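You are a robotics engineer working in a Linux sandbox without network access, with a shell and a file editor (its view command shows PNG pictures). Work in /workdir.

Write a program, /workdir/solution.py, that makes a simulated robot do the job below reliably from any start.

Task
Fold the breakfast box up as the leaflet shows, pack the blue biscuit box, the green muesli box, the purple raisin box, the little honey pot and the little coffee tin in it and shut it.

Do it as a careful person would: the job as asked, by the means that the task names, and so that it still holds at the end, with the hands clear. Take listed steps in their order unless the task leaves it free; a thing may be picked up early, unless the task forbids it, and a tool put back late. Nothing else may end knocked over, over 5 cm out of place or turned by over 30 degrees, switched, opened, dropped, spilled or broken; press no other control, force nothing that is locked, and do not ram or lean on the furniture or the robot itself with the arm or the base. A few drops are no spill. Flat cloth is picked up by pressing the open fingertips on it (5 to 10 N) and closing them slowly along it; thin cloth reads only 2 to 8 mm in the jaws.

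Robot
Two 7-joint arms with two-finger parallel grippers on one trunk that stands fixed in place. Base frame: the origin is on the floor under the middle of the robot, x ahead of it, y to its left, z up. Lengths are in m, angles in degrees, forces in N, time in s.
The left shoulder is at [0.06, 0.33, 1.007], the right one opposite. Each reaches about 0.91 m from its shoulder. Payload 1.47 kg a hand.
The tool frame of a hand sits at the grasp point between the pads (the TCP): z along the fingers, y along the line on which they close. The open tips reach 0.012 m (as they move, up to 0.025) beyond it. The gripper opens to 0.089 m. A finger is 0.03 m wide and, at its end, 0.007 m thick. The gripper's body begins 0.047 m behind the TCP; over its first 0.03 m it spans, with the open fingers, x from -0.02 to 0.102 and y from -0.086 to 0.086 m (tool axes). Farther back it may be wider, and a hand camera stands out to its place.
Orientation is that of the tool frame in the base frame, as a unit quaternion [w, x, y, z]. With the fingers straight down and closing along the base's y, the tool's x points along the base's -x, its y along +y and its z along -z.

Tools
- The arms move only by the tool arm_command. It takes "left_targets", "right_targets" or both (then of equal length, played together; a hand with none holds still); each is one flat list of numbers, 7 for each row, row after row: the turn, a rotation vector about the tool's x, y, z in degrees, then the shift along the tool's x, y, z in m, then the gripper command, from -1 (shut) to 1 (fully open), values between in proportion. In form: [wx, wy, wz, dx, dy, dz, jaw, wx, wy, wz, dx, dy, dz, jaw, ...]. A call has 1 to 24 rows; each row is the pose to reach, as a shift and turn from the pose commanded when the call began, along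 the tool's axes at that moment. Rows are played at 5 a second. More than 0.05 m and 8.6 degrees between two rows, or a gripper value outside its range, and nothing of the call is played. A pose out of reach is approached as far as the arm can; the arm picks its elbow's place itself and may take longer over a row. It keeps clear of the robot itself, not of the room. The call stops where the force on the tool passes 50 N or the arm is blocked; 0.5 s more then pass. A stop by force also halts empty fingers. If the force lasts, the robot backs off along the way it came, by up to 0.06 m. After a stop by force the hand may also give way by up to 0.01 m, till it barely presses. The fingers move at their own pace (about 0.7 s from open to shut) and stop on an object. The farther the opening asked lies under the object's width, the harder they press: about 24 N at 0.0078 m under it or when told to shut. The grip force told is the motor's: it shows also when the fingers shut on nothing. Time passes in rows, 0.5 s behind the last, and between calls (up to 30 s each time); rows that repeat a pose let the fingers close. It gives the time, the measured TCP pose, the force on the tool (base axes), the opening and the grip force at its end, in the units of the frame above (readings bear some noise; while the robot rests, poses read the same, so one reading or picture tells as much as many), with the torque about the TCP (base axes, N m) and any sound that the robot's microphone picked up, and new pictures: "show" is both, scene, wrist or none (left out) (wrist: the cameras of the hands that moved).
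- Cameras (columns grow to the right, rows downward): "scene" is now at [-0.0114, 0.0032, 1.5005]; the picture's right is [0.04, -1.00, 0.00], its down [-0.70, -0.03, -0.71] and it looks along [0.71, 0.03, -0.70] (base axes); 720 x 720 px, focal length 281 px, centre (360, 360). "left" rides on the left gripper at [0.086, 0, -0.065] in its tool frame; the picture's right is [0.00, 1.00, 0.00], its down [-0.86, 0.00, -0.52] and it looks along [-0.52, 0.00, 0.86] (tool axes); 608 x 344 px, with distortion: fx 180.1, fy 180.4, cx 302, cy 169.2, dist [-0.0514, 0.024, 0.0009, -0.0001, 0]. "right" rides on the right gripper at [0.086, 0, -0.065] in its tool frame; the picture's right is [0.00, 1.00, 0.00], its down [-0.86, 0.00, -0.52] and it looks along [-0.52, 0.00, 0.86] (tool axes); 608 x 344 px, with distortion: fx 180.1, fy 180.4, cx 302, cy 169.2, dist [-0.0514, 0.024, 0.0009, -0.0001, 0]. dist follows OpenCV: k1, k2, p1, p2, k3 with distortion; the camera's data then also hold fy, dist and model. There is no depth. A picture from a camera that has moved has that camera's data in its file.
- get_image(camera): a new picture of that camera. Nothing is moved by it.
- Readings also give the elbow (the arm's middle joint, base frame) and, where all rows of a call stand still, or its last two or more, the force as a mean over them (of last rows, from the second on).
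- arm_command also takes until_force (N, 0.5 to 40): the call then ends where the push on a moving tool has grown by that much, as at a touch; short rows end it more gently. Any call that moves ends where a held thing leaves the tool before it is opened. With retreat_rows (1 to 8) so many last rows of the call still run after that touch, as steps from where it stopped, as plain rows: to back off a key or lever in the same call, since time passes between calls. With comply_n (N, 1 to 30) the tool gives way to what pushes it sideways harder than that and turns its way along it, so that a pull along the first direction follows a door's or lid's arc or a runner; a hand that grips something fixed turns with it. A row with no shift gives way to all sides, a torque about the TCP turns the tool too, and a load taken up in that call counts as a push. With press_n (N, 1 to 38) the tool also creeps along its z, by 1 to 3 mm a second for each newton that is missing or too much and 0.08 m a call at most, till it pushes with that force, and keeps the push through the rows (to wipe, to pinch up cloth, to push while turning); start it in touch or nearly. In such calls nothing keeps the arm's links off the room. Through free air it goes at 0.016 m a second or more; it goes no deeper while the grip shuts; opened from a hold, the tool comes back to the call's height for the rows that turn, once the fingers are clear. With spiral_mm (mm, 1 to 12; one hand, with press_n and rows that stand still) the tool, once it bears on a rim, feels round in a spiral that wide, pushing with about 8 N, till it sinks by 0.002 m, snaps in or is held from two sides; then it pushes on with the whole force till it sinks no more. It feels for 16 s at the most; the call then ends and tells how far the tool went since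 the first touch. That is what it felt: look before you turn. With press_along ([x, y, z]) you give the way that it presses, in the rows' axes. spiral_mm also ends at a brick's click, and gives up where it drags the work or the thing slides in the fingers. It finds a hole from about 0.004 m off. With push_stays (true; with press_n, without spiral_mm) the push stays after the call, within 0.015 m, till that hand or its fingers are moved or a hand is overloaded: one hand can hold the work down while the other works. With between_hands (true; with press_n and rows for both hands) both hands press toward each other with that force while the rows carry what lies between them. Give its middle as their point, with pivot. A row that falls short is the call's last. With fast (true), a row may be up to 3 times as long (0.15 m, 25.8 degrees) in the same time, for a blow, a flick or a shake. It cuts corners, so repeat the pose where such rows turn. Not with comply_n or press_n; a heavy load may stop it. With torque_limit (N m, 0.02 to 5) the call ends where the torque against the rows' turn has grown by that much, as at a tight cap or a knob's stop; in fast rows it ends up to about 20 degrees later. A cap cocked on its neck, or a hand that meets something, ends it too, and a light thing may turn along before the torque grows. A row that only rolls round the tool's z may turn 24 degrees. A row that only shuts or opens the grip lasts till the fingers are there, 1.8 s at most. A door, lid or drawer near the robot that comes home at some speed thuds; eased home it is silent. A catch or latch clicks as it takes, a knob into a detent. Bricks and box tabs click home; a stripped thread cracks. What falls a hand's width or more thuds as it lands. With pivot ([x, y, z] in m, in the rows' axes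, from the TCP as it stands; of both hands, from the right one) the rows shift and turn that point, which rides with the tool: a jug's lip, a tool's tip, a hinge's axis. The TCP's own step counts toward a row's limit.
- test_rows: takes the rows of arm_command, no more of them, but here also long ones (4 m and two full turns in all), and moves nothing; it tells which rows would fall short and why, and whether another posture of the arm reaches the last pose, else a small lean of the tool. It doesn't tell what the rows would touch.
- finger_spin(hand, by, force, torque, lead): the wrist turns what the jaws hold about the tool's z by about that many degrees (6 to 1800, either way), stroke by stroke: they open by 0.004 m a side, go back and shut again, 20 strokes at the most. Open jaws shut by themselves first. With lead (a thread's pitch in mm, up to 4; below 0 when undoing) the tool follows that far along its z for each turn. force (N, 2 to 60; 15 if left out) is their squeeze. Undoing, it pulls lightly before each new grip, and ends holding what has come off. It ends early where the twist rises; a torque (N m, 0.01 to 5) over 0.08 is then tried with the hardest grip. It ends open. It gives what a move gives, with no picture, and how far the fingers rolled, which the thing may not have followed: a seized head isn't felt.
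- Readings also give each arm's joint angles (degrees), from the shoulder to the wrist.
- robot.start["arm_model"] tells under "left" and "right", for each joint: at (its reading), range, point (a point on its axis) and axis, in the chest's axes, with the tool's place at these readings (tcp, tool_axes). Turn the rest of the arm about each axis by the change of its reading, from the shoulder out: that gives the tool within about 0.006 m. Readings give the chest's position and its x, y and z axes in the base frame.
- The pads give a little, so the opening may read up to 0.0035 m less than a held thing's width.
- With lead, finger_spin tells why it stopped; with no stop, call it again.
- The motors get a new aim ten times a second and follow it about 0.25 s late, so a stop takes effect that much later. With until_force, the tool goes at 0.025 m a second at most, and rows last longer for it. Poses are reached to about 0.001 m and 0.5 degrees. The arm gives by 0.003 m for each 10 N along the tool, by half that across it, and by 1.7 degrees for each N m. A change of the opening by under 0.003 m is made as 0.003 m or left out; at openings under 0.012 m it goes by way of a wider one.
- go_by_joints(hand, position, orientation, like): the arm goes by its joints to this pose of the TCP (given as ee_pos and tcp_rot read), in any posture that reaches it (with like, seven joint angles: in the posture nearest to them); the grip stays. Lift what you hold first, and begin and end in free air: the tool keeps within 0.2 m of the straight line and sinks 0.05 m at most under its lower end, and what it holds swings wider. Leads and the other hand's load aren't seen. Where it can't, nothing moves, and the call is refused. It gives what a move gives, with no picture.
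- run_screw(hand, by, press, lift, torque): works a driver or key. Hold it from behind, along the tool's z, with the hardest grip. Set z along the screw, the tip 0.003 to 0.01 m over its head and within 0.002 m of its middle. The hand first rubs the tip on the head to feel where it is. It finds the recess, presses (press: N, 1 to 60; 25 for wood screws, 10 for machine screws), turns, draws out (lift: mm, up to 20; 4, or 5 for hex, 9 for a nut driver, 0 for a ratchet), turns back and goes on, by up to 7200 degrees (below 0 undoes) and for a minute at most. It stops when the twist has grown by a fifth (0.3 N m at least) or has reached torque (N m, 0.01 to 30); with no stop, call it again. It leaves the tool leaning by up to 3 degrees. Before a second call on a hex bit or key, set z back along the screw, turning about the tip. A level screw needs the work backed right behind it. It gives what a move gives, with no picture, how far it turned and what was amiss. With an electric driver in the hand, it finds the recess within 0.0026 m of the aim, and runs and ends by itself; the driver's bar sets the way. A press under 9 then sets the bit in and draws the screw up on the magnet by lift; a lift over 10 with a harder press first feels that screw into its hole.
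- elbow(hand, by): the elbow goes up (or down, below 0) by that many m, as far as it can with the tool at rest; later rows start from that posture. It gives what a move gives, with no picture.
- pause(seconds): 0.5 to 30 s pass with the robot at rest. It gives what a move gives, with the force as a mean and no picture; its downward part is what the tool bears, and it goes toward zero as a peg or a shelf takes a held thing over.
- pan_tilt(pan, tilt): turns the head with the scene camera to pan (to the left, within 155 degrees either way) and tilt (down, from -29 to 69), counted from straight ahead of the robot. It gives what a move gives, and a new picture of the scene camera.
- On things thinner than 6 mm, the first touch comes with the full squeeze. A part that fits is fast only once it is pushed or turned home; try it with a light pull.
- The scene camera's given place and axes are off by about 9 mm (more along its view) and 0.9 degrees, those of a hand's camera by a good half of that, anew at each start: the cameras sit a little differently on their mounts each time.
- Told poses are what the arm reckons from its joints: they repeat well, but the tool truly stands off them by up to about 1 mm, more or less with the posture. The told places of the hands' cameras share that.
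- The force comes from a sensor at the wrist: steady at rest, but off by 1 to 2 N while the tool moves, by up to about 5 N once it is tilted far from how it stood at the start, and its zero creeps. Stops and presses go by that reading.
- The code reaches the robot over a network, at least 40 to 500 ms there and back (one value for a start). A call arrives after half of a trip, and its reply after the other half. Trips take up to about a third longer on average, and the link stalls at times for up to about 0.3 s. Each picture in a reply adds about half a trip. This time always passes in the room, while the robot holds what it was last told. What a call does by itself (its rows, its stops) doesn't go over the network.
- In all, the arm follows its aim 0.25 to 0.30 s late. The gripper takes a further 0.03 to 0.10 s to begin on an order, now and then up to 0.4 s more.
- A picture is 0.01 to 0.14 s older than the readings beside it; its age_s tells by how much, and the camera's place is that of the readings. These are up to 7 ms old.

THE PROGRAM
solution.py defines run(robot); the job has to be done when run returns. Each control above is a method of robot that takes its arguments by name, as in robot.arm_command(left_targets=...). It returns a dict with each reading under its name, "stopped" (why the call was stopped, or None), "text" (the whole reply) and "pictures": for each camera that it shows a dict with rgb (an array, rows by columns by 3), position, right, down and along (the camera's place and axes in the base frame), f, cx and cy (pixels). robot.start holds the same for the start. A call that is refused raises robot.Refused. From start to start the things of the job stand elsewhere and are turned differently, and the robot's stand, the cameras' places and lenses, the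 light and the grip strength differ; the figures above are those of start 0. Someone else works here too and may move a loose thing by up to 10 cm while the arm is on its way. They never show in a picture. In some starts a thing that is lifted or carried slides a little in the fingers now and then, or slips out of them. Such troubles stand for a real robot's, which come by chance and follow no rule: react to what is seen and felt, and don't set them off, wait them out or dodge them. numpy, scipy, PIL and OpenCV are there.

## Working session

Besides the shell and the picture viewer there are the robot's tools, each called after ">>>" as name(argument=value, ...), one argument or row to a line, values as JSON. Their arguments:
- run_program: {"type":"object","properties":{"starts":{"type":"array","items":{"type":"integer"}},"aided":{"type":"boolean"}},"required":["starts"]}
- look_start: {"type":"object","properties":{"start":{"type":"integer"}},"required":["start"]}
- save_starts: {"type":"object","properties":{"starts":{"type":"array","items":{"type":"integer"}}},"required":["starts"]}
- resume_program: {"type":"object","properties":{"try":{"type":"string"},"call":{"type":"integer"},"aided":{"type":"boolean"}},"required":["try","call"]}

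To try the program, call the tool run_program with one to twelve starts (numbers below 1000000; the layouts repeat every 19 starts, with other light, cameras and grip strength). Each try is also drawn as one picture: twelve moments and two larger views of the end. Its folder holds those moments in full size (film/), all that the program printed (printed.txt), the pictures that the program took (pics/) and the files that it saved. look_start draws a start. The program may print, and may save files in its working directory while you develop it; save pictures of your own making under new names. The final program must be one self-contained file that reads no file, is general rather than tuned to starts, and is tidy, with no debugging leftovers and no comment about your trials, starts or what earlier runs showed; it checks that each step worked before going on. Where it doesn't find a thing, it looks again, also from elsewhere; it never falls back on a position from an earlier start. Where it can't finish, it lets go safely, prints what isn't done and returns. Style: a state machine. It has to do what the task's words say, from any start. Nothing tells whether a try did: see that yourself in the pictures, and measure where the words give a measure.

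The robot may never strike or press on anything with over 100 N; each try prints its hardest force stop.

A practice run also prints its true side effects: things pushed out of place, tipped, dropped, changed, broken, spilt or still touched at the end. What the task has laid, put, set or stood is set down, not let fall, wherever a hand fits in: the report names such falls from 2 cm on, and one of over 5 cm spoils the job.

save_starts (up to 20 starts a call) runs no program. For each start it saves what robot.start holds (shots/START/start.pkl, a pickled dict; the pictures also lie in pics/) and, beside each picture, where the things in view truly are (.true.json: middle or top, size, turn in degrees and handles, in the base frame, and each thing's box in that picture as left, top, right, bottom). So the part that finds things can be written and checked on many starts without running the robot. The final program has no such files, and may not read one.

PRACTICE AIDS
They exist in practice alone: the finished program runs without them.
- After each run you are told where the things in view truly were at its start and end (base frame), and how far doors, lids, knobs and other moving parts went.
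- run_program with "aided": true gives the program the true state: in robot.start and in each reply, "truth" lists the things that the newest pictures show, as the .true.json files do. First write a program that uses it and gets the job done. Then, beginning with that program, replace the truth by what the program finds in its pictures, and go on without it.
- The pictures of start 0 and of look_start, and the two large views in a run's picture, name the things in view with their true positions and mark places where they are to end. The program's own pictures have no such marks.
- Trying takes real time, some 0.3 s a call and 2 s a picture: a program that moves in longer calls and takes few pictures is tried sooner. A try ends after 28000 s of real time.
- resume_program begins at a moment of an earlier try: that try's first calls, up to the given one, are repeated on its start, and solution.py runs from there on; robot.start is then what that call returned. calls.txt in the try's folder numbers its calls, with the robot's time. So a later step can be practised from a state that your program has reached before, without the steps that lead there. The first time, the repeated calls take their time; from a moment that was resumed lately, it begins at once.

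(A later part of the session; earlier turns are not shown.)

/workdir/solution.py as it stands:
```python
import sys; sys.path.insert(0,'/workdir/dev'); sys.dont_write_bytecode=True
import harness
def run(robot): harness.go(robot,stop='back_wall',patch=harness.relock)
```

>>> run_program(
  starts=[201,169,160,158],
  aided=true,
)

```text
start 201: the program ran to its end; ended at 577 s after 188 calls; force stops 0; side effects: none; picture: runs/064_start201/film.png
truly, at the start (base frame, m): breakfast box middle [0.586, 0.031, 0.741], turned -98.0 degrees; blue biscuit box middle [0.504, 0.311, 0.75], turned 95.0 degrees; breakfast box inside top [0.588, 0.031, 0.743], turned -98.0 degrees; green muesli box middle [0.773, -0.315, 0.75], turned 84.0 degrees; purple raisin box middle [0.711, 0.213, 0.749], turned 43.0 degrees; little honey pot middle [0.785, -0.402, 0.75], turned -39.0 degrees; little coffee tin middle [0.635, 0.349, 0.75], turned -98.0 degrees; breakfast box left front ear middle [0.512, 0.169, 0.741], turned to -0.0 degrees (shut 90.0, open 0.0); breakfast box right front ear middle [0.477, -0.081, 0.741], turned to -0.0 degrees (shut 90.0, open 0.0); breakfast box right side middle [0.569, -0.094, 0.741], turned to 0.0 degrees (shut 90.0, open 0.0); breakfast box left side middle [0.604, 0.157, 0.741], turned to 0.0 degrees (shut 90.0, open 0.0); breakfast box wall top middle [0.467, 0.048, 0.741], turned to -0.0 degrees (shut 90.0, open 0.0); breakfast box front wall middle [0.495, 0.044, 0.741], turned to -0.0 degrees (shut 90.0, open 0.0); breakfast box inner wall middle [0.44, 0.052, 0.741], turned to -0.0 degrees (shut 90.0, open 0.0); breakfast box right back ear middle [0.659, -0.107, 0.741], turned to 0.0 degrees (shut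 90.0, open 0.0); breakfast box left back ear middle [0.694, 0.144, 0.741], turned to 0.0 degrees (shut 90.0, open 0.0)
truly, at the end (base frame, m): breakfast box middle [0.541, -0.039, 0.742], turned 0.0 degrees; blue biscuit box middle [0.504, 0.311, 0.75], turned 95.0 degrees; breakfast box inside top [0.541, -0.038, 0.743], turned 0.0 degrees; green muesli box middle [0.773, -0.315, 0.75], turned 84.0 degrees; purple raisin box middle [0.72, 0.42, 0.749], turned 42.0 degrees; little honey pot middle [0.785, -0.402, 0.75], turned -39.0 degrees; little coffee tin middle [0.635, 0.349, 0.75], turned -98.0 degrees; breakfast box left lid wing middle [0.427, 0.143, 0.742], turned to 0.2 degrees (shut 90.0, open 0.0); breakfast box lid flap middle [0.543, 0.221, 0.742], turned to -0.0 degrees (shut 90.0, open 0.0); breakfast box lid middle [0.542, 0.139, 0.742], turned to 0.1 degrees (shut 90.0, open 0.0); breakfast box wall top middle [0.541, -0.103, 0.792], turned to 90.3 degrees (shut 90.0, open 0.0); breakfast box front wall middle [0.541, -0.106, 0.767], turned to 89.4 degrees (shut 90.0, open 0.0)
truly, parts that move: breakfast box left front ear turns from 90 (shut) to 0 (open) degrees: -0 at the start, -3.1 to 146 on the way, 89.6 at the end; breakfast box right front ear turns from 90 (shut) to 0 (open) degrees: -0 at the start, -2.8 to 144.3 on the way, 89.6 at the end; breakfast box right side turns from 90 (shut) to 0 (open) degrees: 0 at the start, 0 to 135.8 on the way, 89.3 at the end; breakfast box left side turns from 90 (shut) to 0 (open) degrees: 0 at the start, 0 to 136 on the way, 89.6 at the end; breakfast box wall top turns from 90 (shut) to 0 (open) degrees: -0 at the start, -0 to 97.8 on the way, 90.3 at the end; breakfast box front wall turns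 from 90 (shut) to 0 (open) degrees: -0 at the start, -0.2 to 90.8 on the way, 89.4 at the end; breakfast box inner wall turns from 90 (shut) to 0 (open) degrees: -0 at the start, -0 to 108.7 on the way, 88.9 at the end; breakfast box right back ear turns from 90 (shut) to 0 (open) degrees: 0 at the start, -2.8 to 151.8 on the way, 89 at the end

start 169: the program ran to its end; ended at 631 s after 227 calls; force stops 0; side effects: none; picture: runs/064_start169/film.png
truly, at the start (base frame, m): breakfast box middle [0.591, -0.033, 0.741], turned -114.0 degrees; blue biscuit box middle [0.449, 0.244, 0.75], turned 31.0 degrees; breakfast box inside top [0.592, -0.033, 0.743], turned -114.0 degrees; green muesli box middle [0.381, -0.17, 0.75], turned 170.0 degrees; purple raisin box middle [0.694, 0.329, 0.749], turned 101.0 degrees; little honey pot middle [0.46, -0.189, 0.75], turned 82.0 degrees; little coffee tin middle [0.536, 0.198, 0.75], turned 71.0 degrees; breakfast box left front ear middle [0.559, 0.121, 0.741], turned to -0.0 degrees (shut 90.0, open 0.0); breakfast box right front ear middle [0.454, -0.109, 0.741], turned to -0.0 degrees (shut 90.0, open 0.0); breakfast box inner wall middle [0.456, 0.029, 0.741], turned to -0.0 degrees (shut 90.0, open 0.0); breakfast box wall top middle [0.481, 0.017, 0.741], turned to -0.0 degrees (shut 90.0, open 0.0); breakfast box front wall middle [0.507, 0.005, 0.741], turned to -0.0 degrees (shut 90.0, open 0.0); breakfast box left side middle [0.643, 0.083, 0.741], turned to 0.0 degrees (shut 90.0, open 0.0); breakfast box right side middle [0.538, -0.148, 0.741], turned to 0.0 degrees (shut 90.0, open 0.0); breakfast box right back ear middle [0.621, -0.185, 0.741], turned to 0.0 degrees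 (shut 90.0, open 0.0); breakfast box left back ear middle [0.726, 0.045, 0.741], turned to 0.0 degrees (shut 90.0, open 0.0)
truly, at the end (base frame, m): breakfast box middle [0.491, -0.101, 0.742], turned 0.0 degrees; blue biscuit box middle [0.449, 0.244, 0.75], turned 31.0 degrees; breakfast box inside top [0.491, -0.099, 0.743], turned 0.0 degrees; green muesli box middle [0.42, -0.451, 0.75], turned 170.0 degrees; purple raisin box middle [0.694, 0.329, 0.749], turned 101.0 degrees; little honey pot middle [0.631, -0.42, 0.75], turned 47.0 degrees; little coffee tin middle [0.539, 0.361, 0.75], turned 71.0 degrees; breakfast box left front ear middle [0.418, -0.164, 0.767], turned to 89.6 degrees (shut 90.0, open 0.0); breakfast box wall top middle [0.491, -0.164, 0.792], turned to 88.2 degrees (shut 90.0, open 0.0); breakfast box front wall middle [0.491, -0.168, 0.767], turned to 89.4 degrees (shut 90.0, open 0.0); breakfast box inner wall middle [0.491, -0.16, 0.767], turned to 91.0 degrees (shut 90.0, open 0.0); breakfast box left side middle [0.389, -0.1, 0.767], turned to 89.2 degrees (shut 90.0, open 0.0); breakfast box lid flap middle [0.493, 0.16, 0.741], turned to -0.0 degrees (shut 90.0, open 0.0); breakfast box left lid wing middle [0.377, 0.081, 0.742], turned to 0.3 degrees (shut 90.0, open 0.0)
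truly, parts that move: breakfast box left front ear turns from 90 (shut) to 0 (open) degrees: -0 at the start, -3.3 to 144.4 on the way, 89.6 at the end; breakfast box right front ear turns from 90 (shut) to 0 (open) degrees: -0 at the start, -1.8 to 144.2 on the way, 89.6 at the end; breakfast box inner wall turns from 90 (shut) to 0 (open) degrees: -0 at the start, -0 to 109.5 on the way, 91 at the end; breakfast box wall top turns from 90 (shut) to 0 (open) degrees: -0 at the start, -0 to 98.1 on the way, 88.2 at the end; breakfast box front wall turns from 90 (shut) to 0 (open) degrees: -0 at the start, -0.3 to 90.7 on the way, 89.4 at the end; breakfast box left side turns from 90 (shut) to 0 (open) degrees: 0 at the start, 0 to 136.1 on the way, 89.2 at the end; breakfast box right side turns from 90 (shut) to 0 (open) degrees: 0 at the start, 0 to 135.2 on the way, 89.2 at the end; breakfast box right back ear turns from 90 (shut) to 0 (open) degrees: 0 at the start, -1.8 to 153 on the way, 88.8 at the end

start 160: the program ran to its end; ended at 579 s after 205 calls; force stops 0; side effects: none; picture: runs/064_start160/film.png
truly, at the start (base frame, m): breakfast box middle [0.571, -0.028, 0.741], turned -63.0 degrees; blue biscuit box middle [0.518, 0.386, 0.75], turned -123.0 degrees; breakfast box inside top [0.572, -0.027, 0.743], turned -63.0 degrees; green muesli box middle [0.585, -0.259, 0.75], turned 7.0 degrees; purple raisin box middle [0.668, 0.274, 0.749], turned 178.0 degrees; little honey pot middle [0.595, -0.393, 0.75], turned 48.0 degrees; little coffee tin middle [0.471, 0.196, 0.75], turned -46.0 degrees; breakfast box inner wall middle [0.439, -0.095, 0.741], turned to -0.0 degrees (shut 90.0, open 0.0); breakfast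 box wall top middle [0.464, -0.082, 0.741], turned to -0.0 degrees (shut 90.0, open 0.0); breakfast box front wall middle [0.489, -0.069, 0.741], turned to -0.0 degrees (shut 90.0, open 0.0); breakfast box right front ear middle [0.545, -0.182, 0.741], turned to -0.0 degrees (shut 90.0, open 0.0); breakfast box left front ear middle [0.431, 0.043, 0.741], turned to -0.0 degrees (shut 90.0, open 0.0); breakfast box right side middle [0.628, -0.141, 0.741], turned to 0.0 degrees (shut 90.0, open 0.0); breakfast box left side middle [0.513, 0.085, 0.741], turned to 0.0 degrees (shut 90.0, open 0.0); breakfast box back wall middle [0.653, 0.014, 0.741], turned to -0.0 degrees (shut 90.0, open 0.0); breakfast box right back ear middle [0.709, -0.099, 0.741], turned to 0.0 degrees (shut 90.0, open 0.0)
truly, at the end (base frame, m): breakfast box middle [0.508, -0.1, 0.742], turned 0.0 degrees; blue biscuit box middle [0.518, 0.386, 0.75], turned -123.0 degrees; breakfast box inside top [0.508, -0.098, 0.743], turned 0.0 degrees; green muesli box middle [0.72, -0.391, 0.75], turned 44.0 degrees; purple raisin box middle [0.668, 0.274, 0.749], turned 178.0 degrees; little honey pot middle [0.595, -0.393, 0.75], turned 48.0 degrees; little coffee tin middle [0.63, 0.391, 0.75], turned -46.0 degrees; breakfast box left front ear middle [0.436, -0.163, 0.767], turned to 89.6 degrees (shut 90.0, open 0.0); breakfast box wall top middle [0.508, -0.163, 0.792], turned to 88.2 degrees (shut 90.0, open 0.0); breakfast box front wall middle [0.508, -0.167, 0.767], turned to 89.4 degrees (shut 90.0, open 0.0); breakfast box inner wall middle [0.508, -0.16, 0.767], turned to 91.0 degrees (shut 90.0, open 0.0); breakfast box left side middle [0.406, -0.1, 0.767], turned to 89.2 degrees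 (shut 90.0, open 0.0); breakfast box lid flap middle [0.507, 0.16, 0.741], turned to -0.0 degrees (shut 90.0, open 0.0); breakfast box left lid wing middle [0.392, 0.081, 0.742], turned to 0.3 degrees (shut 90.0, open 0.0); breakfast box right front ear middle [0.581, -0.163, 0.767], turned to 89.6 degrees (shut 90.0, open 0.0)
truly, parts that move: breakfast box inner wall turns from 90 (shut) to 0 (open) degrees: -0 at the start, -0 to 110 on the way, 91 at the end; breakfast box wall top turns from 90 (shut) to 0 (open) degrees: -0 at the start, -0 to 97.8 on the way, 88.2 at the end; breakfast box front wall turns from 90 (shut) to 0 (open) degrees: -0 at the start, -0.1 to 90.7 on the way, 89.4 at the end; breakfast box right front ear turns from 90 (shut) to 0 (open) degrees: -0 at the start, -1.3 to 144.9 on the way, 89.6 at the end; breakfast box left front ear turns from 90 (shut) to 0 (open) degrees: -0 at the start, -2.6 to 144.9 on the way, 89.6 at the end; breakfast box right side turns from 90 (shut) to 0 (open) degrees: 0 at the start, 0 to 134.9 on the way, 89.2 at the end; breakfast box left side turns from 90 (shut) to 0 (open) degrees: 0 at the start, 0 to 135.6 on the way, 89.2 at the end; breakfast box back wall turns from 90 (shut) to 0 (open) degrees: -0 at the start, -0.1 to 0.4 on the way, -0.1 at the end

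start 158: the program ran to its end; ended at 649 s after 237 calls; force stops 0; side effects: none; picture: runs/064_start158/film.png
truly, at the start (base frame, m): breakfast box middle [0.58, -0.097, 0.741], turned -84.0 degrees; blue biscuit box middle [0.592, 0.131, 0.75], turned -69.0 degrees; breakfast box inside top [0.582, -0.097, 0.743], turned -84.0 degrees; green muesli box middle [0.593, -0.397, 0.75], turned 18.0 degrees; purple raisin box middle [0.689, 0.126, 0.749], turned -171.0 degrees; little honey pot middle [0.67, -0.388, 0.75], turned 150.0 degrees; little coffee tin middle [0.788, 0.119, 0.75], turned 87.0 degrees; breakfast box left front ear middle [0.474, 0.018, 0.741], turned to -0.0 degrees (shut 90.0, open 0.0); breakfast box left side middle [0.566, 0.029, 0.741], turned to 0.0 degrees (shut 90.0, open 0.0); breakfast box left back ear middle [0.657, 0.038, 0.741], turned to 0.0 degrees (shut 90.0, open 0.0); breakfast box front wall middle [0.489, -0.108, 0.741], turned to -0.0 degrees (shut 90.0, open 0.0); breakfast box wall top middle [0.46, -0.111, 0.741], turned to -0.0 degrees (shut 90.0, open 0.0); breakfast box inner wall middle [0.433, -0.114, 0.741], turned to -0.0 degrees (shut 90.0, open 0.0); breakfast box back wall middle [0.671, -0.087, 0.741], turned to -0.0 degrees (shut 90.0, open 0.0); breakfast box left lid wing middle [0.747, 0.038, 0.741], turned to 0.0 degrees (shut 90.0, open 0.0); breakfast box lid middle [0.757, -0.078, 0.741], turned to -0.0 degrees (shut 90.0, open 0.0)
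truly, at the end (base frame, m): breakfast box middle [0.54, -0.04, 0.742], turned 0.0 degrees; blue biscuit box middle [0.601, 0.36, 0.75], turned -69.0 degrees; breakfast box inside top [0.54, -0.039, 0.743], turned 0.0 degrees; green muesli box middle [0.593, -0.397, 0.75], turned 18.0 degrees; purple raisin box middle [0.721, 0.39, 0.749], turned -172.0 degrees; little honey pot middle [0.67, -0.388, 0.75], turned 150.0 degrees; little coffee tin middle [0.661, 0.479, 0.75], turned 87.0 degrees; breakfast box left lid wing middle [0.423, 0.14, 0.742], turned to 0.2 degrees (shut 90.0, open 0.0); breakfast box lid flap middle [0.539, 0.22, 0.741], turned to -0.0 degrees (shut 90.0, open 0.0); breakfast box lid middle [0.539, 0.138, 0.742], turned to 0.0 degrees (shut 90.0, open 0.0); breakfast box wall top middle [0.54, -0.104, 0.792], turned to 89.4 degrees (shut 90.0, open 0.0); breakfast box front wall middle [0.54, -0.107, 0.767], turned to 89.4 degrees (shut 90.0, open 0.0)
truly, parts that move: breakfast box left front ear turns from 90 (shut) to 0 (open) degrees: -0 at the start, -2.5 to 143.5 on the way, 89.6 at the end; breakfast box left side turns from 90 (shut) to 0 (open) degrees: 0 at the start, 0 to 135.6 on the way, 89.2 at the end; breakfast box left back ear turns from 90 (shut) to 0 (open) degrees: 0 at the start, -2.5 to 150.6 on the way, 87.1 at the end; breakfast box front wall turns from 90 (shut) to 0 (open) degrees: -0 at the start, -0.1 to 90.9 on the way, 89.4 at the end; breakfast box wall top turns from 90 (shut) to 0 (open) degrees: -0 at the start, -0 to 98 on the way, 89.4 at the end; breakfast box inner wall turns from 90 (shut) to 0 (open) degrees: -0 at the start, -0 to 109.3 on the way, 89.8 at the end; breakfast box back wall turns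 from 90 (shut) to 0 (open) degrees: -0 at the start, -0.1 to 0.4 on the way, -0.1 at the end; breakfast box left lid wing turns from 90 (shut) to 0 (open) degrees: 0 at the start, 0 to 0.2 on the way, 0.2 at the end
```

```bash
cd /workdir && cp v/main_063.py solution.py && md5sum solution.py v/main_063.py && wc solution.py && ls runs | tail -20
```

```text
19bf1d21344de3bf8a4d1cfad0f01b2e  solution.py
19bf1d21344de3bf8a4d1cfad0f01b2e  v/main_063.py
 1981 11012 94008 solution.py
062_start170
062_start171
062_start173
062_start184
063_start190
063_start191
063_start193
063_start194
063_start196
063_start198
063_start199
063_start201
063_start203
063_start205
063_start207
063_start208
064_start158
064_start160
064_start169
064_start201
```

```bash
cd /workdir && cat src/e_states.py
```

```text
# ---------------------------------------------------------------- the states
#
# Each state looks first and does one thing; it names the next state only once it sees its own work done.

def survey(job):
    """Finds the table and the blank, feels the table's height and sees how the cameras sit on their mounts."""
    for camera in job.cameras.values():
        camera.mount = np.zeros(6)
    for hand in SIDEWAYS:
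        job.arms.take_posture(hand)
    job.arms.note(job.robot.pan_tilt(pan=0, tilt=HEAD_TILT))
    job.table = Table(job.picture('scene'), USUAL_TABLE_HEIGHT)
    views = [job.find_box()]
    job.table = Table(views[0], job.feel_table())
    job.box = Frame(*job.box.origin[:2], job.table.height, job.box.yaw)
    for hand in SIDEWAYS:
        job.go_home(but=hand)
        away = bearing(job.box.origin - shoulder(hand)) - job.box.yaw
        views += filter(None, (job.view_of_box(hand, away + side, height)
                               for side, height in ((-90, 0.21), (0, 0.13), (90, 0.21))))
    box, _ = fit_box(views[1:], job.box, FLAT, (0.035, 0.02))
    views.append(next(job.head_views()))
    job.box, share = fit_box(views, box, FLAT, (0.03, 0.02, 0.012, 0.005, 0.003), list(job.cameras.values()))
    if share < 0.5:
        raise Trouble('the pictures of the blank do not agree')
    job.table = Table(views[-1], job.table.height)
    return sides


def sides(job):
    job.look()
    flat = [sign for sign, side in SIDE_NAME.items() if job.angles[side + ' side'] <= SIDE_UP]
    if not flat:
        return ears

    def plans(box, sign):
        for worker, camera in product(SIDEWAYS, (1, -1)):
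            holder = OTHER[worker]
            stroke_plan = side_plan(box, job.angles, sign, worker, camera, attitude(0))[3:-2]
            if job.room(stroke_plan, 0) < 0:
                continue
            working = np.vstack([hand_balls(worker, pose) for move in stroke_plan
                                 for pose in key_poses(move.paths[worker])])
            holdings = []
            for lean, toward, side in product((12, 24), range(0, 360, 30), (0, 90, -90)):
                holding = attitude(toward + side, lean, toward)
                pose = box.pose([-sign * 0.03, 0, CARD], holding)
                holdings.append((min(gap_between(hand_balls(holder, pose), working),
                                     job.room([travel(holder, pose)])), holding))
            room, holding = max(holdings, key=lambda option: option[0])
            if room > 0:
                yield side_plan(box, job.angles, sign, worker, camera, holding)

    sign = next((sign for sign in flat if best_plan(plans(job.box, sign), job.room)), flat[0])
    name = SIDE_NAME[sign] + ' side'
    yaws = [job.box.yaw] + ([0, -30, -60, -90, 30, 60, 90] if len(flat) == 1 else [])
    job.work(name, lambda box: plans(box, sign), {name: 81}, yaws)
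    return sides


def ears(job):
    job.look()
    for end, word, least, bend in ((-1, 'front', 72, 153), (1, 'back', 78, 162)):
        names = {sign: f'{side} {word} ear' for sign, side in SIDE_NAME.items()}
        short = {sign: (job.angles[name], bend + 3 * job.tries[word + ' ears'])
                 for sign, name in names.items() if job.angles[name] < least}
        if short:
            job.work(word + ' ears', lambda box: [ear_plan(box, end, short)],
                     {names[sign]: 86 for sign in short})
            return ears
    return front_wall


FRONT_LOCKED = dict.fromkeys(('right side', 'left side', 'front wall', 'wall top', 'inner wall',
                              'right front ear', 'left front ear'), 90.0)


def front_wall(job):
    job.look()
    if job.angles['front wall'] > 80 and job.angles['wall top'] + job.angles['inner wall'] > 140:
        if job.arms.clicks or job.tries['lock'] >= 2:
            job.locked = True
            job.angles.update(FRONT_LOCKED)
            return back_wall
        job.work('lock', lambda box: [locking_plan(box, -0.03 if job.tries['lock'] else 0.03)], FRONT_LOCKED)
        return front_wall
    job.work('front wall', lambda box: [front_plan(box, job.angles)], FRONT_LOCKED)
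    return front_wall


def back_wall(job):
    job.look()
    if job.angles['back wall'] > 33:
        return lid_edges
    job.work('back wall', lambda box: [back_plan(box)], {'back wall': 44})
    return back_wall


def lid_edges(job):
    job.look()
    for sign in (-1, 1):
        name = SIDE_NAME[sign] + ' wing'
        if job.angles[name] < 80:
            bend = 160 + (6 * job.tries[name] if job.angles[name] > 60 else 0)
            job.work(name, lambda box: [wing_plan(box, job.angles, sign, bend)], {name: 89}, (0, 20, 40))
            return lid_edges
    if job.angles['flap'] > 22:
        return packing
    job.work('flap', lambda box: [flap_plan(box, job.angles)], {'flap': 45}, (0, 20, 40))
    return lid_edges


def slot_of(thing, box):
    return Frame(*box.world([*thing.slot, CARD]), box.yaw)


def packing_plans(job, thing, place, box):
    """The ways to take a thing to its slot: in over the front wall or a side, or straight if it is in the box."""
    x, y = thing.slot
    for hand, camera, axes in job.grips(thing, place, box, upright=True):
        for swing in (0, 180) if thing in job.packed else (0,):
            def at(x, y, z):
                return Frame(*box.world([x, y, z]), box.yaw - 90 - camera + swing)

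            if comfort(hand, [gripping(thing, at(x, y, OVER_WALL), axes)]) < 0:
                continue
            ways = [[at(*entry, CARRY_HEIGHT), at(*entry, OVER_WALL), at(x, y, OVER_WALL)]
                    for entry in ((x, -0.125), (-0.18, -0.005), (0.18, -0.005))]
            ways.sort(key=lambda way: np.linalg.norm(way[0].origin - place.origin))
            for way in [[at(x, y, CARD + CARRY_HEIGHT)]] if thing in job.packed else ways:
                yield carrying_plan(hand, thing, place, axes, way, at(x, y, CARD))


def room_to_pack(job, things, box):
    """The least margin for packing these things into the box at the frame `box`."""
    least = np.inf
    for thing in things:
        room = partial(job.room_to_carry, thing, box)
        plan = best_plan(packing_plans(job, thing, job.places[thing], box), room)
        if not plan:
            return -1
        least = min(least, room(plan))
    return least


def bring_together(job, loose):
    """Moves the box or a thing, so that a hand can take a thing into the box."""
    awkward = [thing for thing in loose if not any(job.grips(thing, job.places[thing], upright=True))]
    for things in [] if awkward else [loose] + [[thing] for thing in loose]:
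        if job.bring_box(partial(room_to_pack, job, things), (-75, -60, -90), job.station().moved(0, 0.06, -70)):
            return
    thing = (awkward or loose)[0]
    balls = thing_balls(thing, job.places[thing])
    if not (job.park(thing, box_balls(job.box, job.angles)) or job.bring_box(
            lambda box: gap_between(balls, box_balls(box, job.angles)) - 0.08, (0, -75), job.station())):
        raise Trouble(f'there is no way to take the {thing.name} to the box')


def packing(job):
    job.look()
    loose = [thing for thing in THINGS if thing in job.places and thing not in job.packed]
    astray = [thing for thing in THINGS if thing in job.places and thing in job.packed
              and not lies_at(thing, job.places[thing], slot_of(thing, job.box), 0.011) and job.tries[thing.name] < 12]
    for thing in astray + loose:
        if job.move_thing(thing, lambda place: packing_plans(job, thing, place, job.box)):
            return packing
    if len(job.packed) == len(THINGS):
        return shutting
    if not loose:
        raise Trouble('not to be seen: ' + ', '.join(thing.name for thing in THINGS if thing not in job.packed))
    bring_together(job, loose)
    return packing


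def shutting(job):
    job.look()
    if job.is_shut():
        return None
    if len(job.packed) < len(THINGS):
        return packing
    job.work('lid', lambda box: [shutting_plan(box, job.angles)], {'back wall': 88, 'lid': 92, 'flap': 88})
    return shutting


STEPS = {'survey': 'finding the blank', 'sides': 'folding the sides up', 'ears': 'folding the ears in',
         'front_wall': 'locking the front wall', 'back_wall': 'raising the back wall',
         'lid_edges': "folding the lid's wings and flap", 'packing': 'packing the things',
         'shutting': 'shutting the lid'}
MOST_TROUBLES = 8


def run(robot):
    job, state = Job(robot), survey
    troubles = Counter()
    while state:
        try:
            state = state(job)
        except (Trouble, robot.Refused) as trouble:
            name = state.__name__
            print(f'Trouble in {STEPS[name]}: {trouble}')
            troubles[name] += 1
            with suppress(Trouble, robot.Refused):
                job.recover()
            if troubles[name] >= MOST_TROUBLES or isinstance(trouble, GiveUp):
                print('Not done: ' + ', '.join(list(STEPS.values())[list(STEPS).index(name):]) + '.')
                return
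    print('The box is folded, packed and shut.')
```

```bash
cd /workdir && ls runs/063_start201 runs/064_start169; cat runs/063_start201/printed.txt | head -40; grep -n -i -c click runs/064_start*/log.txt; grep -n -i click runs/063_start201/calls.txt | head; grep -n "def locking_plan" -A45 src/c_plans.py
```

```text
runs/063_start201:
calls.txt
film
film.png
pics
printed.txt
solution.py

runs/064_start169:
calls.txt
film
film.png
log.txt
look_031.pkl
look_042.pkl
look_056.pkl
look_077.pkl
look_099.pkl
look_111.pkl
look_125.pkl
look_136.pkl
look_159.pkl
look_183.pkl
look_214.pkl
look_225.pkl
pics
printed.txt
snaps.pkl
solution.py
view_003_scene.pkl
view_004_scene.pkl
view_005_scene.pkl
view_011_left.pkl
view_013_left.pkl
view_015_left.pkl
view_022_right.pkl
view_024_right.pkl
view_027_right.pkl
view_029_scene.pkl
view_031_right.pkl
view_033_scene.pkl
view_035_right.pkl
view_042_right.pkl
view_045_scene.pkl
view_047_right.pkl
view_056_right.pkl
view_058_scene.pkl
view_077_right.pkl
view_081_scene.pkl
view_099_right.pkl
view_101_scene.pkl
view_103_right.pkl
view_111_right.pkl
view_113_scene.pkl
view_115_left.pkl
view_125_right.pkl
view_127_scene.pkl
view_136_right.pkl
view_140_scene.pkl
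view_159_right.pkl
view_161_scene.pkl
view_183_right.pkl
view_185_scene.pkl
view_214_right.pkl
view_216_scene.pkl
view_225_right.pkl
view_227_scene.pkl
Trouble in locking the front wall: the right hand has not got hold
Trouble in packing the things: the blue biscuit box slipped out of the fingers
Trouble in packing the things: the little coffee tin slipped out of the fingers
The box is folded, packed and shut.
runs/064_start158/log.txt:1
runs/064_start160/log.txt:1
runs/064_start169/log.txt:1
runs/064_start201/log.txt:1
218:def locking_plan(box, x=0.03):
219-    """Presses on the front wall's top, so that the inner wall's tabs go into their slots."""
220-    above, near, pressed = (box.pose([x, -0.0605, z], attitude(0)) for z in (0.085, 0.058, 0.038))
221-    return [travel('right', above), stroke('right', [near], 0.01), stroke('right', [pressed], 0.002, wait=1),
222-            stroke('right', [near], 0.005), stroke('right', [above])]
223-
224-
225-BACK_CREASE = np.array([0.0, HALF_DEPTH, CARD / 2])
226-LID_CREASE = np.array([0.0, HALF_DEPTH, 0.0513])
227-LID_DEPTH = 0.123
228-
229-
230-def back_plan(box):
231-    """Tips the box by its front wall to get the left hand under the lid, which then raises the back wall.
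232-
233-    The fingers bear on the lid close to the wall and only slide away from it, so the lid's own crease stays straight.
234-    """
235-    moves = pinch('right', box, FRONT_WALL, 1, 0.012)
236-    pinched = moves[-1].paths['right'][-1]
237-    foot = box.world([0.0, -0.068, 0.0])
238-    tips = [turn(angle * box.axes[:, 0]) for angle in np.linspace(0, 37, 9)]
239-    tipped = [Pose(foot + tip @ (pinched.tcp - foot), tip @ pinched.axes, 0.0) for tip in tips]
240-    axes = attitude(0, 88, 90)
241-    aside = box.pose([0.0, 0.31, 0.095], axes)
242-
243-    def under(angles):
244-        return [box.pose(on_panel(BACK_CREASE, 0.115, angle, 0.004), axes) for angle in angles]
245-
246-    return moves + [travel('left', aside), stroke('right', tipped, grip=FRONT_WALL.thickness),
247-                    feel('left', *under([60])), stroke('right', tipped[::-1], 0.005),
248-                    stroke('left', under(np.linspace(60, 97, 7)), 0.015, wait=5),
249-                    stroke('left', under(np.linspace(97, 55, 7)) + [aside], 0.02), *let_go('right', pinched)]
250-
251-
252-def flap_crease(angles):
253-    return on_panel(on_panel(BACK_CREASE, 0.05, angles['back wall']), LID_DEPTH, angles['back wall'] + angles['lid'])
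254-
255-
256-def over_flap(box, angles, fold, radius, width=0.0, x=0.0):
257-    """The left hand astride the flap, folded by `fold`, with its fingertips `radius` from the flap's crease."""
258-    slope = angles['back wall'] + angles['lid'] + fold
259-    return box.pose(on_panel(flap_crease(angles), radius, slope) + [x, 0, 0], attitude(0, 90 - slope, 90), width)
260-
261-
262-def flap_pinch(at, radius):
263-    """The moves that close the left hand's fingers at `at(radius)`, coming from beyond the flap's edge."""
```

```bash
cd /workdir && grep -n "def front_plan" -B3 -A75 src/c_plans.py; grep -n "clicks" src/*.py; cat stub.sh; cat dev/cl.sh
```

```text
198-            [around(90, 30, 0.05), around(90, 15, 0.041)])
199-
200-
201:def front_plan(box, angles):
202-    """Raises the front wall, rolls the inner wall over the ears and presses its tabs home."""
203-    wall = side_wall(-1, 0.028)
204-    holding = pinch('left', box, wall, 1, 0.006)
205-    pinched = holding[-1].paths['left'][-1]
206-    holding.append(stroke('left', [pressing('left', box.pose([*wall.spot, CARD], attitude(90)), 10)], 0.004))
207-    raising, rolling = (scooping if angles['wall top'] + angles['inner wall'] > 70 else curling)(box, angles)
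208-    rolling += [astride(box, inner, z, inner + 0.069) for inner, z in (
209-        (-0.031, 0.038), (-0.034, 0.030), (-0.039, 0.024), (-0.043, 0.02), (-0.042, 0.014), (-0.042, 0.007))]
210-    squeezing = [astride(box, inner, 0.007, width) for inner, width in (
211-        (-0.045, 0.02), (-0.050, 0.012), (-0.055, 0.006), (-0.06, 0.0), (-0.063, 0.0)) for _ in range(4)]
212-    return [*holding, *raising, stroke('right', rolling, 0.003), stroke('right', squeezing, wait=6),
213-            stroke('right', [astride(box, -0.063, 0.014, 0.0)] * 4, 0.002, wait=6, grip=0.0115),
214-            stroke('right', [astride(box, -0.048, z, 0.03) for z in (0.014, 0.014, 0.014, 0.08)], 0.03),
215-            *locking_plan(box), stroke('left', [pinched], 0.004), *let_go('left', pinched)]
216-
217-
218-def locking_plan(box, x=0.03):
219-    """Presses on the front wall's top, so that the inner wall's tabs go into their slots."""
220-    above, near, pressed = (box.pose([x, -0.0605, z], attitude(0)) for z in (0.085, 0.058, 0.038))
221-    return [travel('right', above), stroke('right', [near], 0.01), stroke('right', [pressed], 0.002, wait=1),
222-            stroke('right', [near], 0.005), stroke('right', [above])]
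223-
224-
225-BACK_CREASE = np.array([0.0, HALF_DEPTH, CARD / 2])
226-LID_CREASE = np.array([0.0, HALF_DEPTH, 0.0513])
227-LID_DEPTH = 0.123
228-
229-
230-def back_plan(box):
231-    """Tips the box by its front wall to get the left hand under the lid, which then raises the back wall.
232-
233-    The fingers bear on the lid close to the wall and only slide away from it, so the lid's own crease stays straight.
234-    """
235-    moves = pinch('right', box, FRONT_WALL, 1, 0.012)
236-    pinched = moves[-1].paths['right'][-1]
237-    foot = box.world([0.0, -0.068, 0.0])
238-    tips = [turn(angle * box.axes[:, 0]) for angle in np.linspace(0, 37, 9)]
239-    tipped = [Pose(foot + tip @ (pinched.tcp - foot), tip @ pinched.axes, 0.0) for tip in tips]
240-    axes = attitude(0, 88, 90)
241-    aside = box.pose([0.0, 0.31, 0.095], axes)
242-
243-    def under(angles):
244-        return [box.pose(on_panel(BACK_CREASE, 0.115, angle, 0.004), axes) for angle in angles]
245-
246-    return moves + [travel('left', aside), stroke('right', tipped, grip=FRONT_WALL.thickness),
247-                    feel('left', *under([60])), stroke('right', tipped[::-1], 0.005),
248-                    stroke('left', under(np.linspace(60, 97, 7)), 0.015, wait=5),
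249-                    stroke('left', under(np.linspace(97, 55, 7)) + [aside], 0.02), *let_go('right', pinched)]
250-
251-
252-def flap_crease(angles):
253-    return on_panel(on_panel(BACK_CREASE, 0.05, angles['back wall']), LID_DEPTH, angles['back wall'] + angles['lid'])
254-
255-
256-def over_flap(box, angles, fold, radius, width=0.0, x=0.0):
257-    """The left hand astride the flap, folded by `fold`, with its fingertips `radius` from the flap's crease."""
258-    slope = angles['back wall'] + angles['lid'] + fold
259-    return box.pose(on_panel(flap_crease(angles), radius, slope) + [x, 0, 0], attitude(0, 90 - slope, 90), width)
260-
261-
262-def flap_pinch(at, radius):
263-    """The moves that close the left hand's fingers at `at(radius)`, coming from beyond the flap's edge."""
264-    return [travel('left', at(0.067, 0.07)), feel('left', at(radius, 0.07)),
265-            stroke('left', [at(radius, 0.04), at(radius, 0.02)] + [at(radius)] * 4, grip=CARD)]
266-
267-
268-def flap_release(at, radius):
269-    return [stroke('left', [at(radius, 0.04)] * 3 + [at(0.067, 0.04)], 0.02)]
270-
271-
272-SHUT_FINGERS = np.array([(x * FINGER_HALF_WIDTH, y * (FINGER_END + 0.12 * back), -back) for x, y, back in product(
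273-    np.linspace(-1, 1, 9), (-1, 1), np.arange(0, 0.05, 0.001))])
274-
275-
276-def wing_plan(box, angles, sign, goal):
src/a_base.py:214:        self.clicks = 0
src/a_base.py:239:        self.clicks += sum(line.count('click') for line in reply['text'].splitlines() if line.startswith('heard'))
src/e_states.py:81:        if job.arms.clicks or job.tries['lock'] >= 2:
#!/bin/sh
./build.sh
cat > solution.py <<F
import sys; sys.path.insert(0,'/workdir/dev'); sys.dont_write_bytecode=True
import harness
def run(robot): harness.go(robot,$1)
F
#!/bin/sh
# compact call list: run from to
awk -v a=$2 -v b=$3 '$1>=a && $1<=b {k=$4; sub("arm_command","",k); sub("get_image","IMG",k); printf "%s:%.1f%s ", $1,$2-p,k} {p=$2} END{print ""}' /workdir/runs/$1/calls.txt
```

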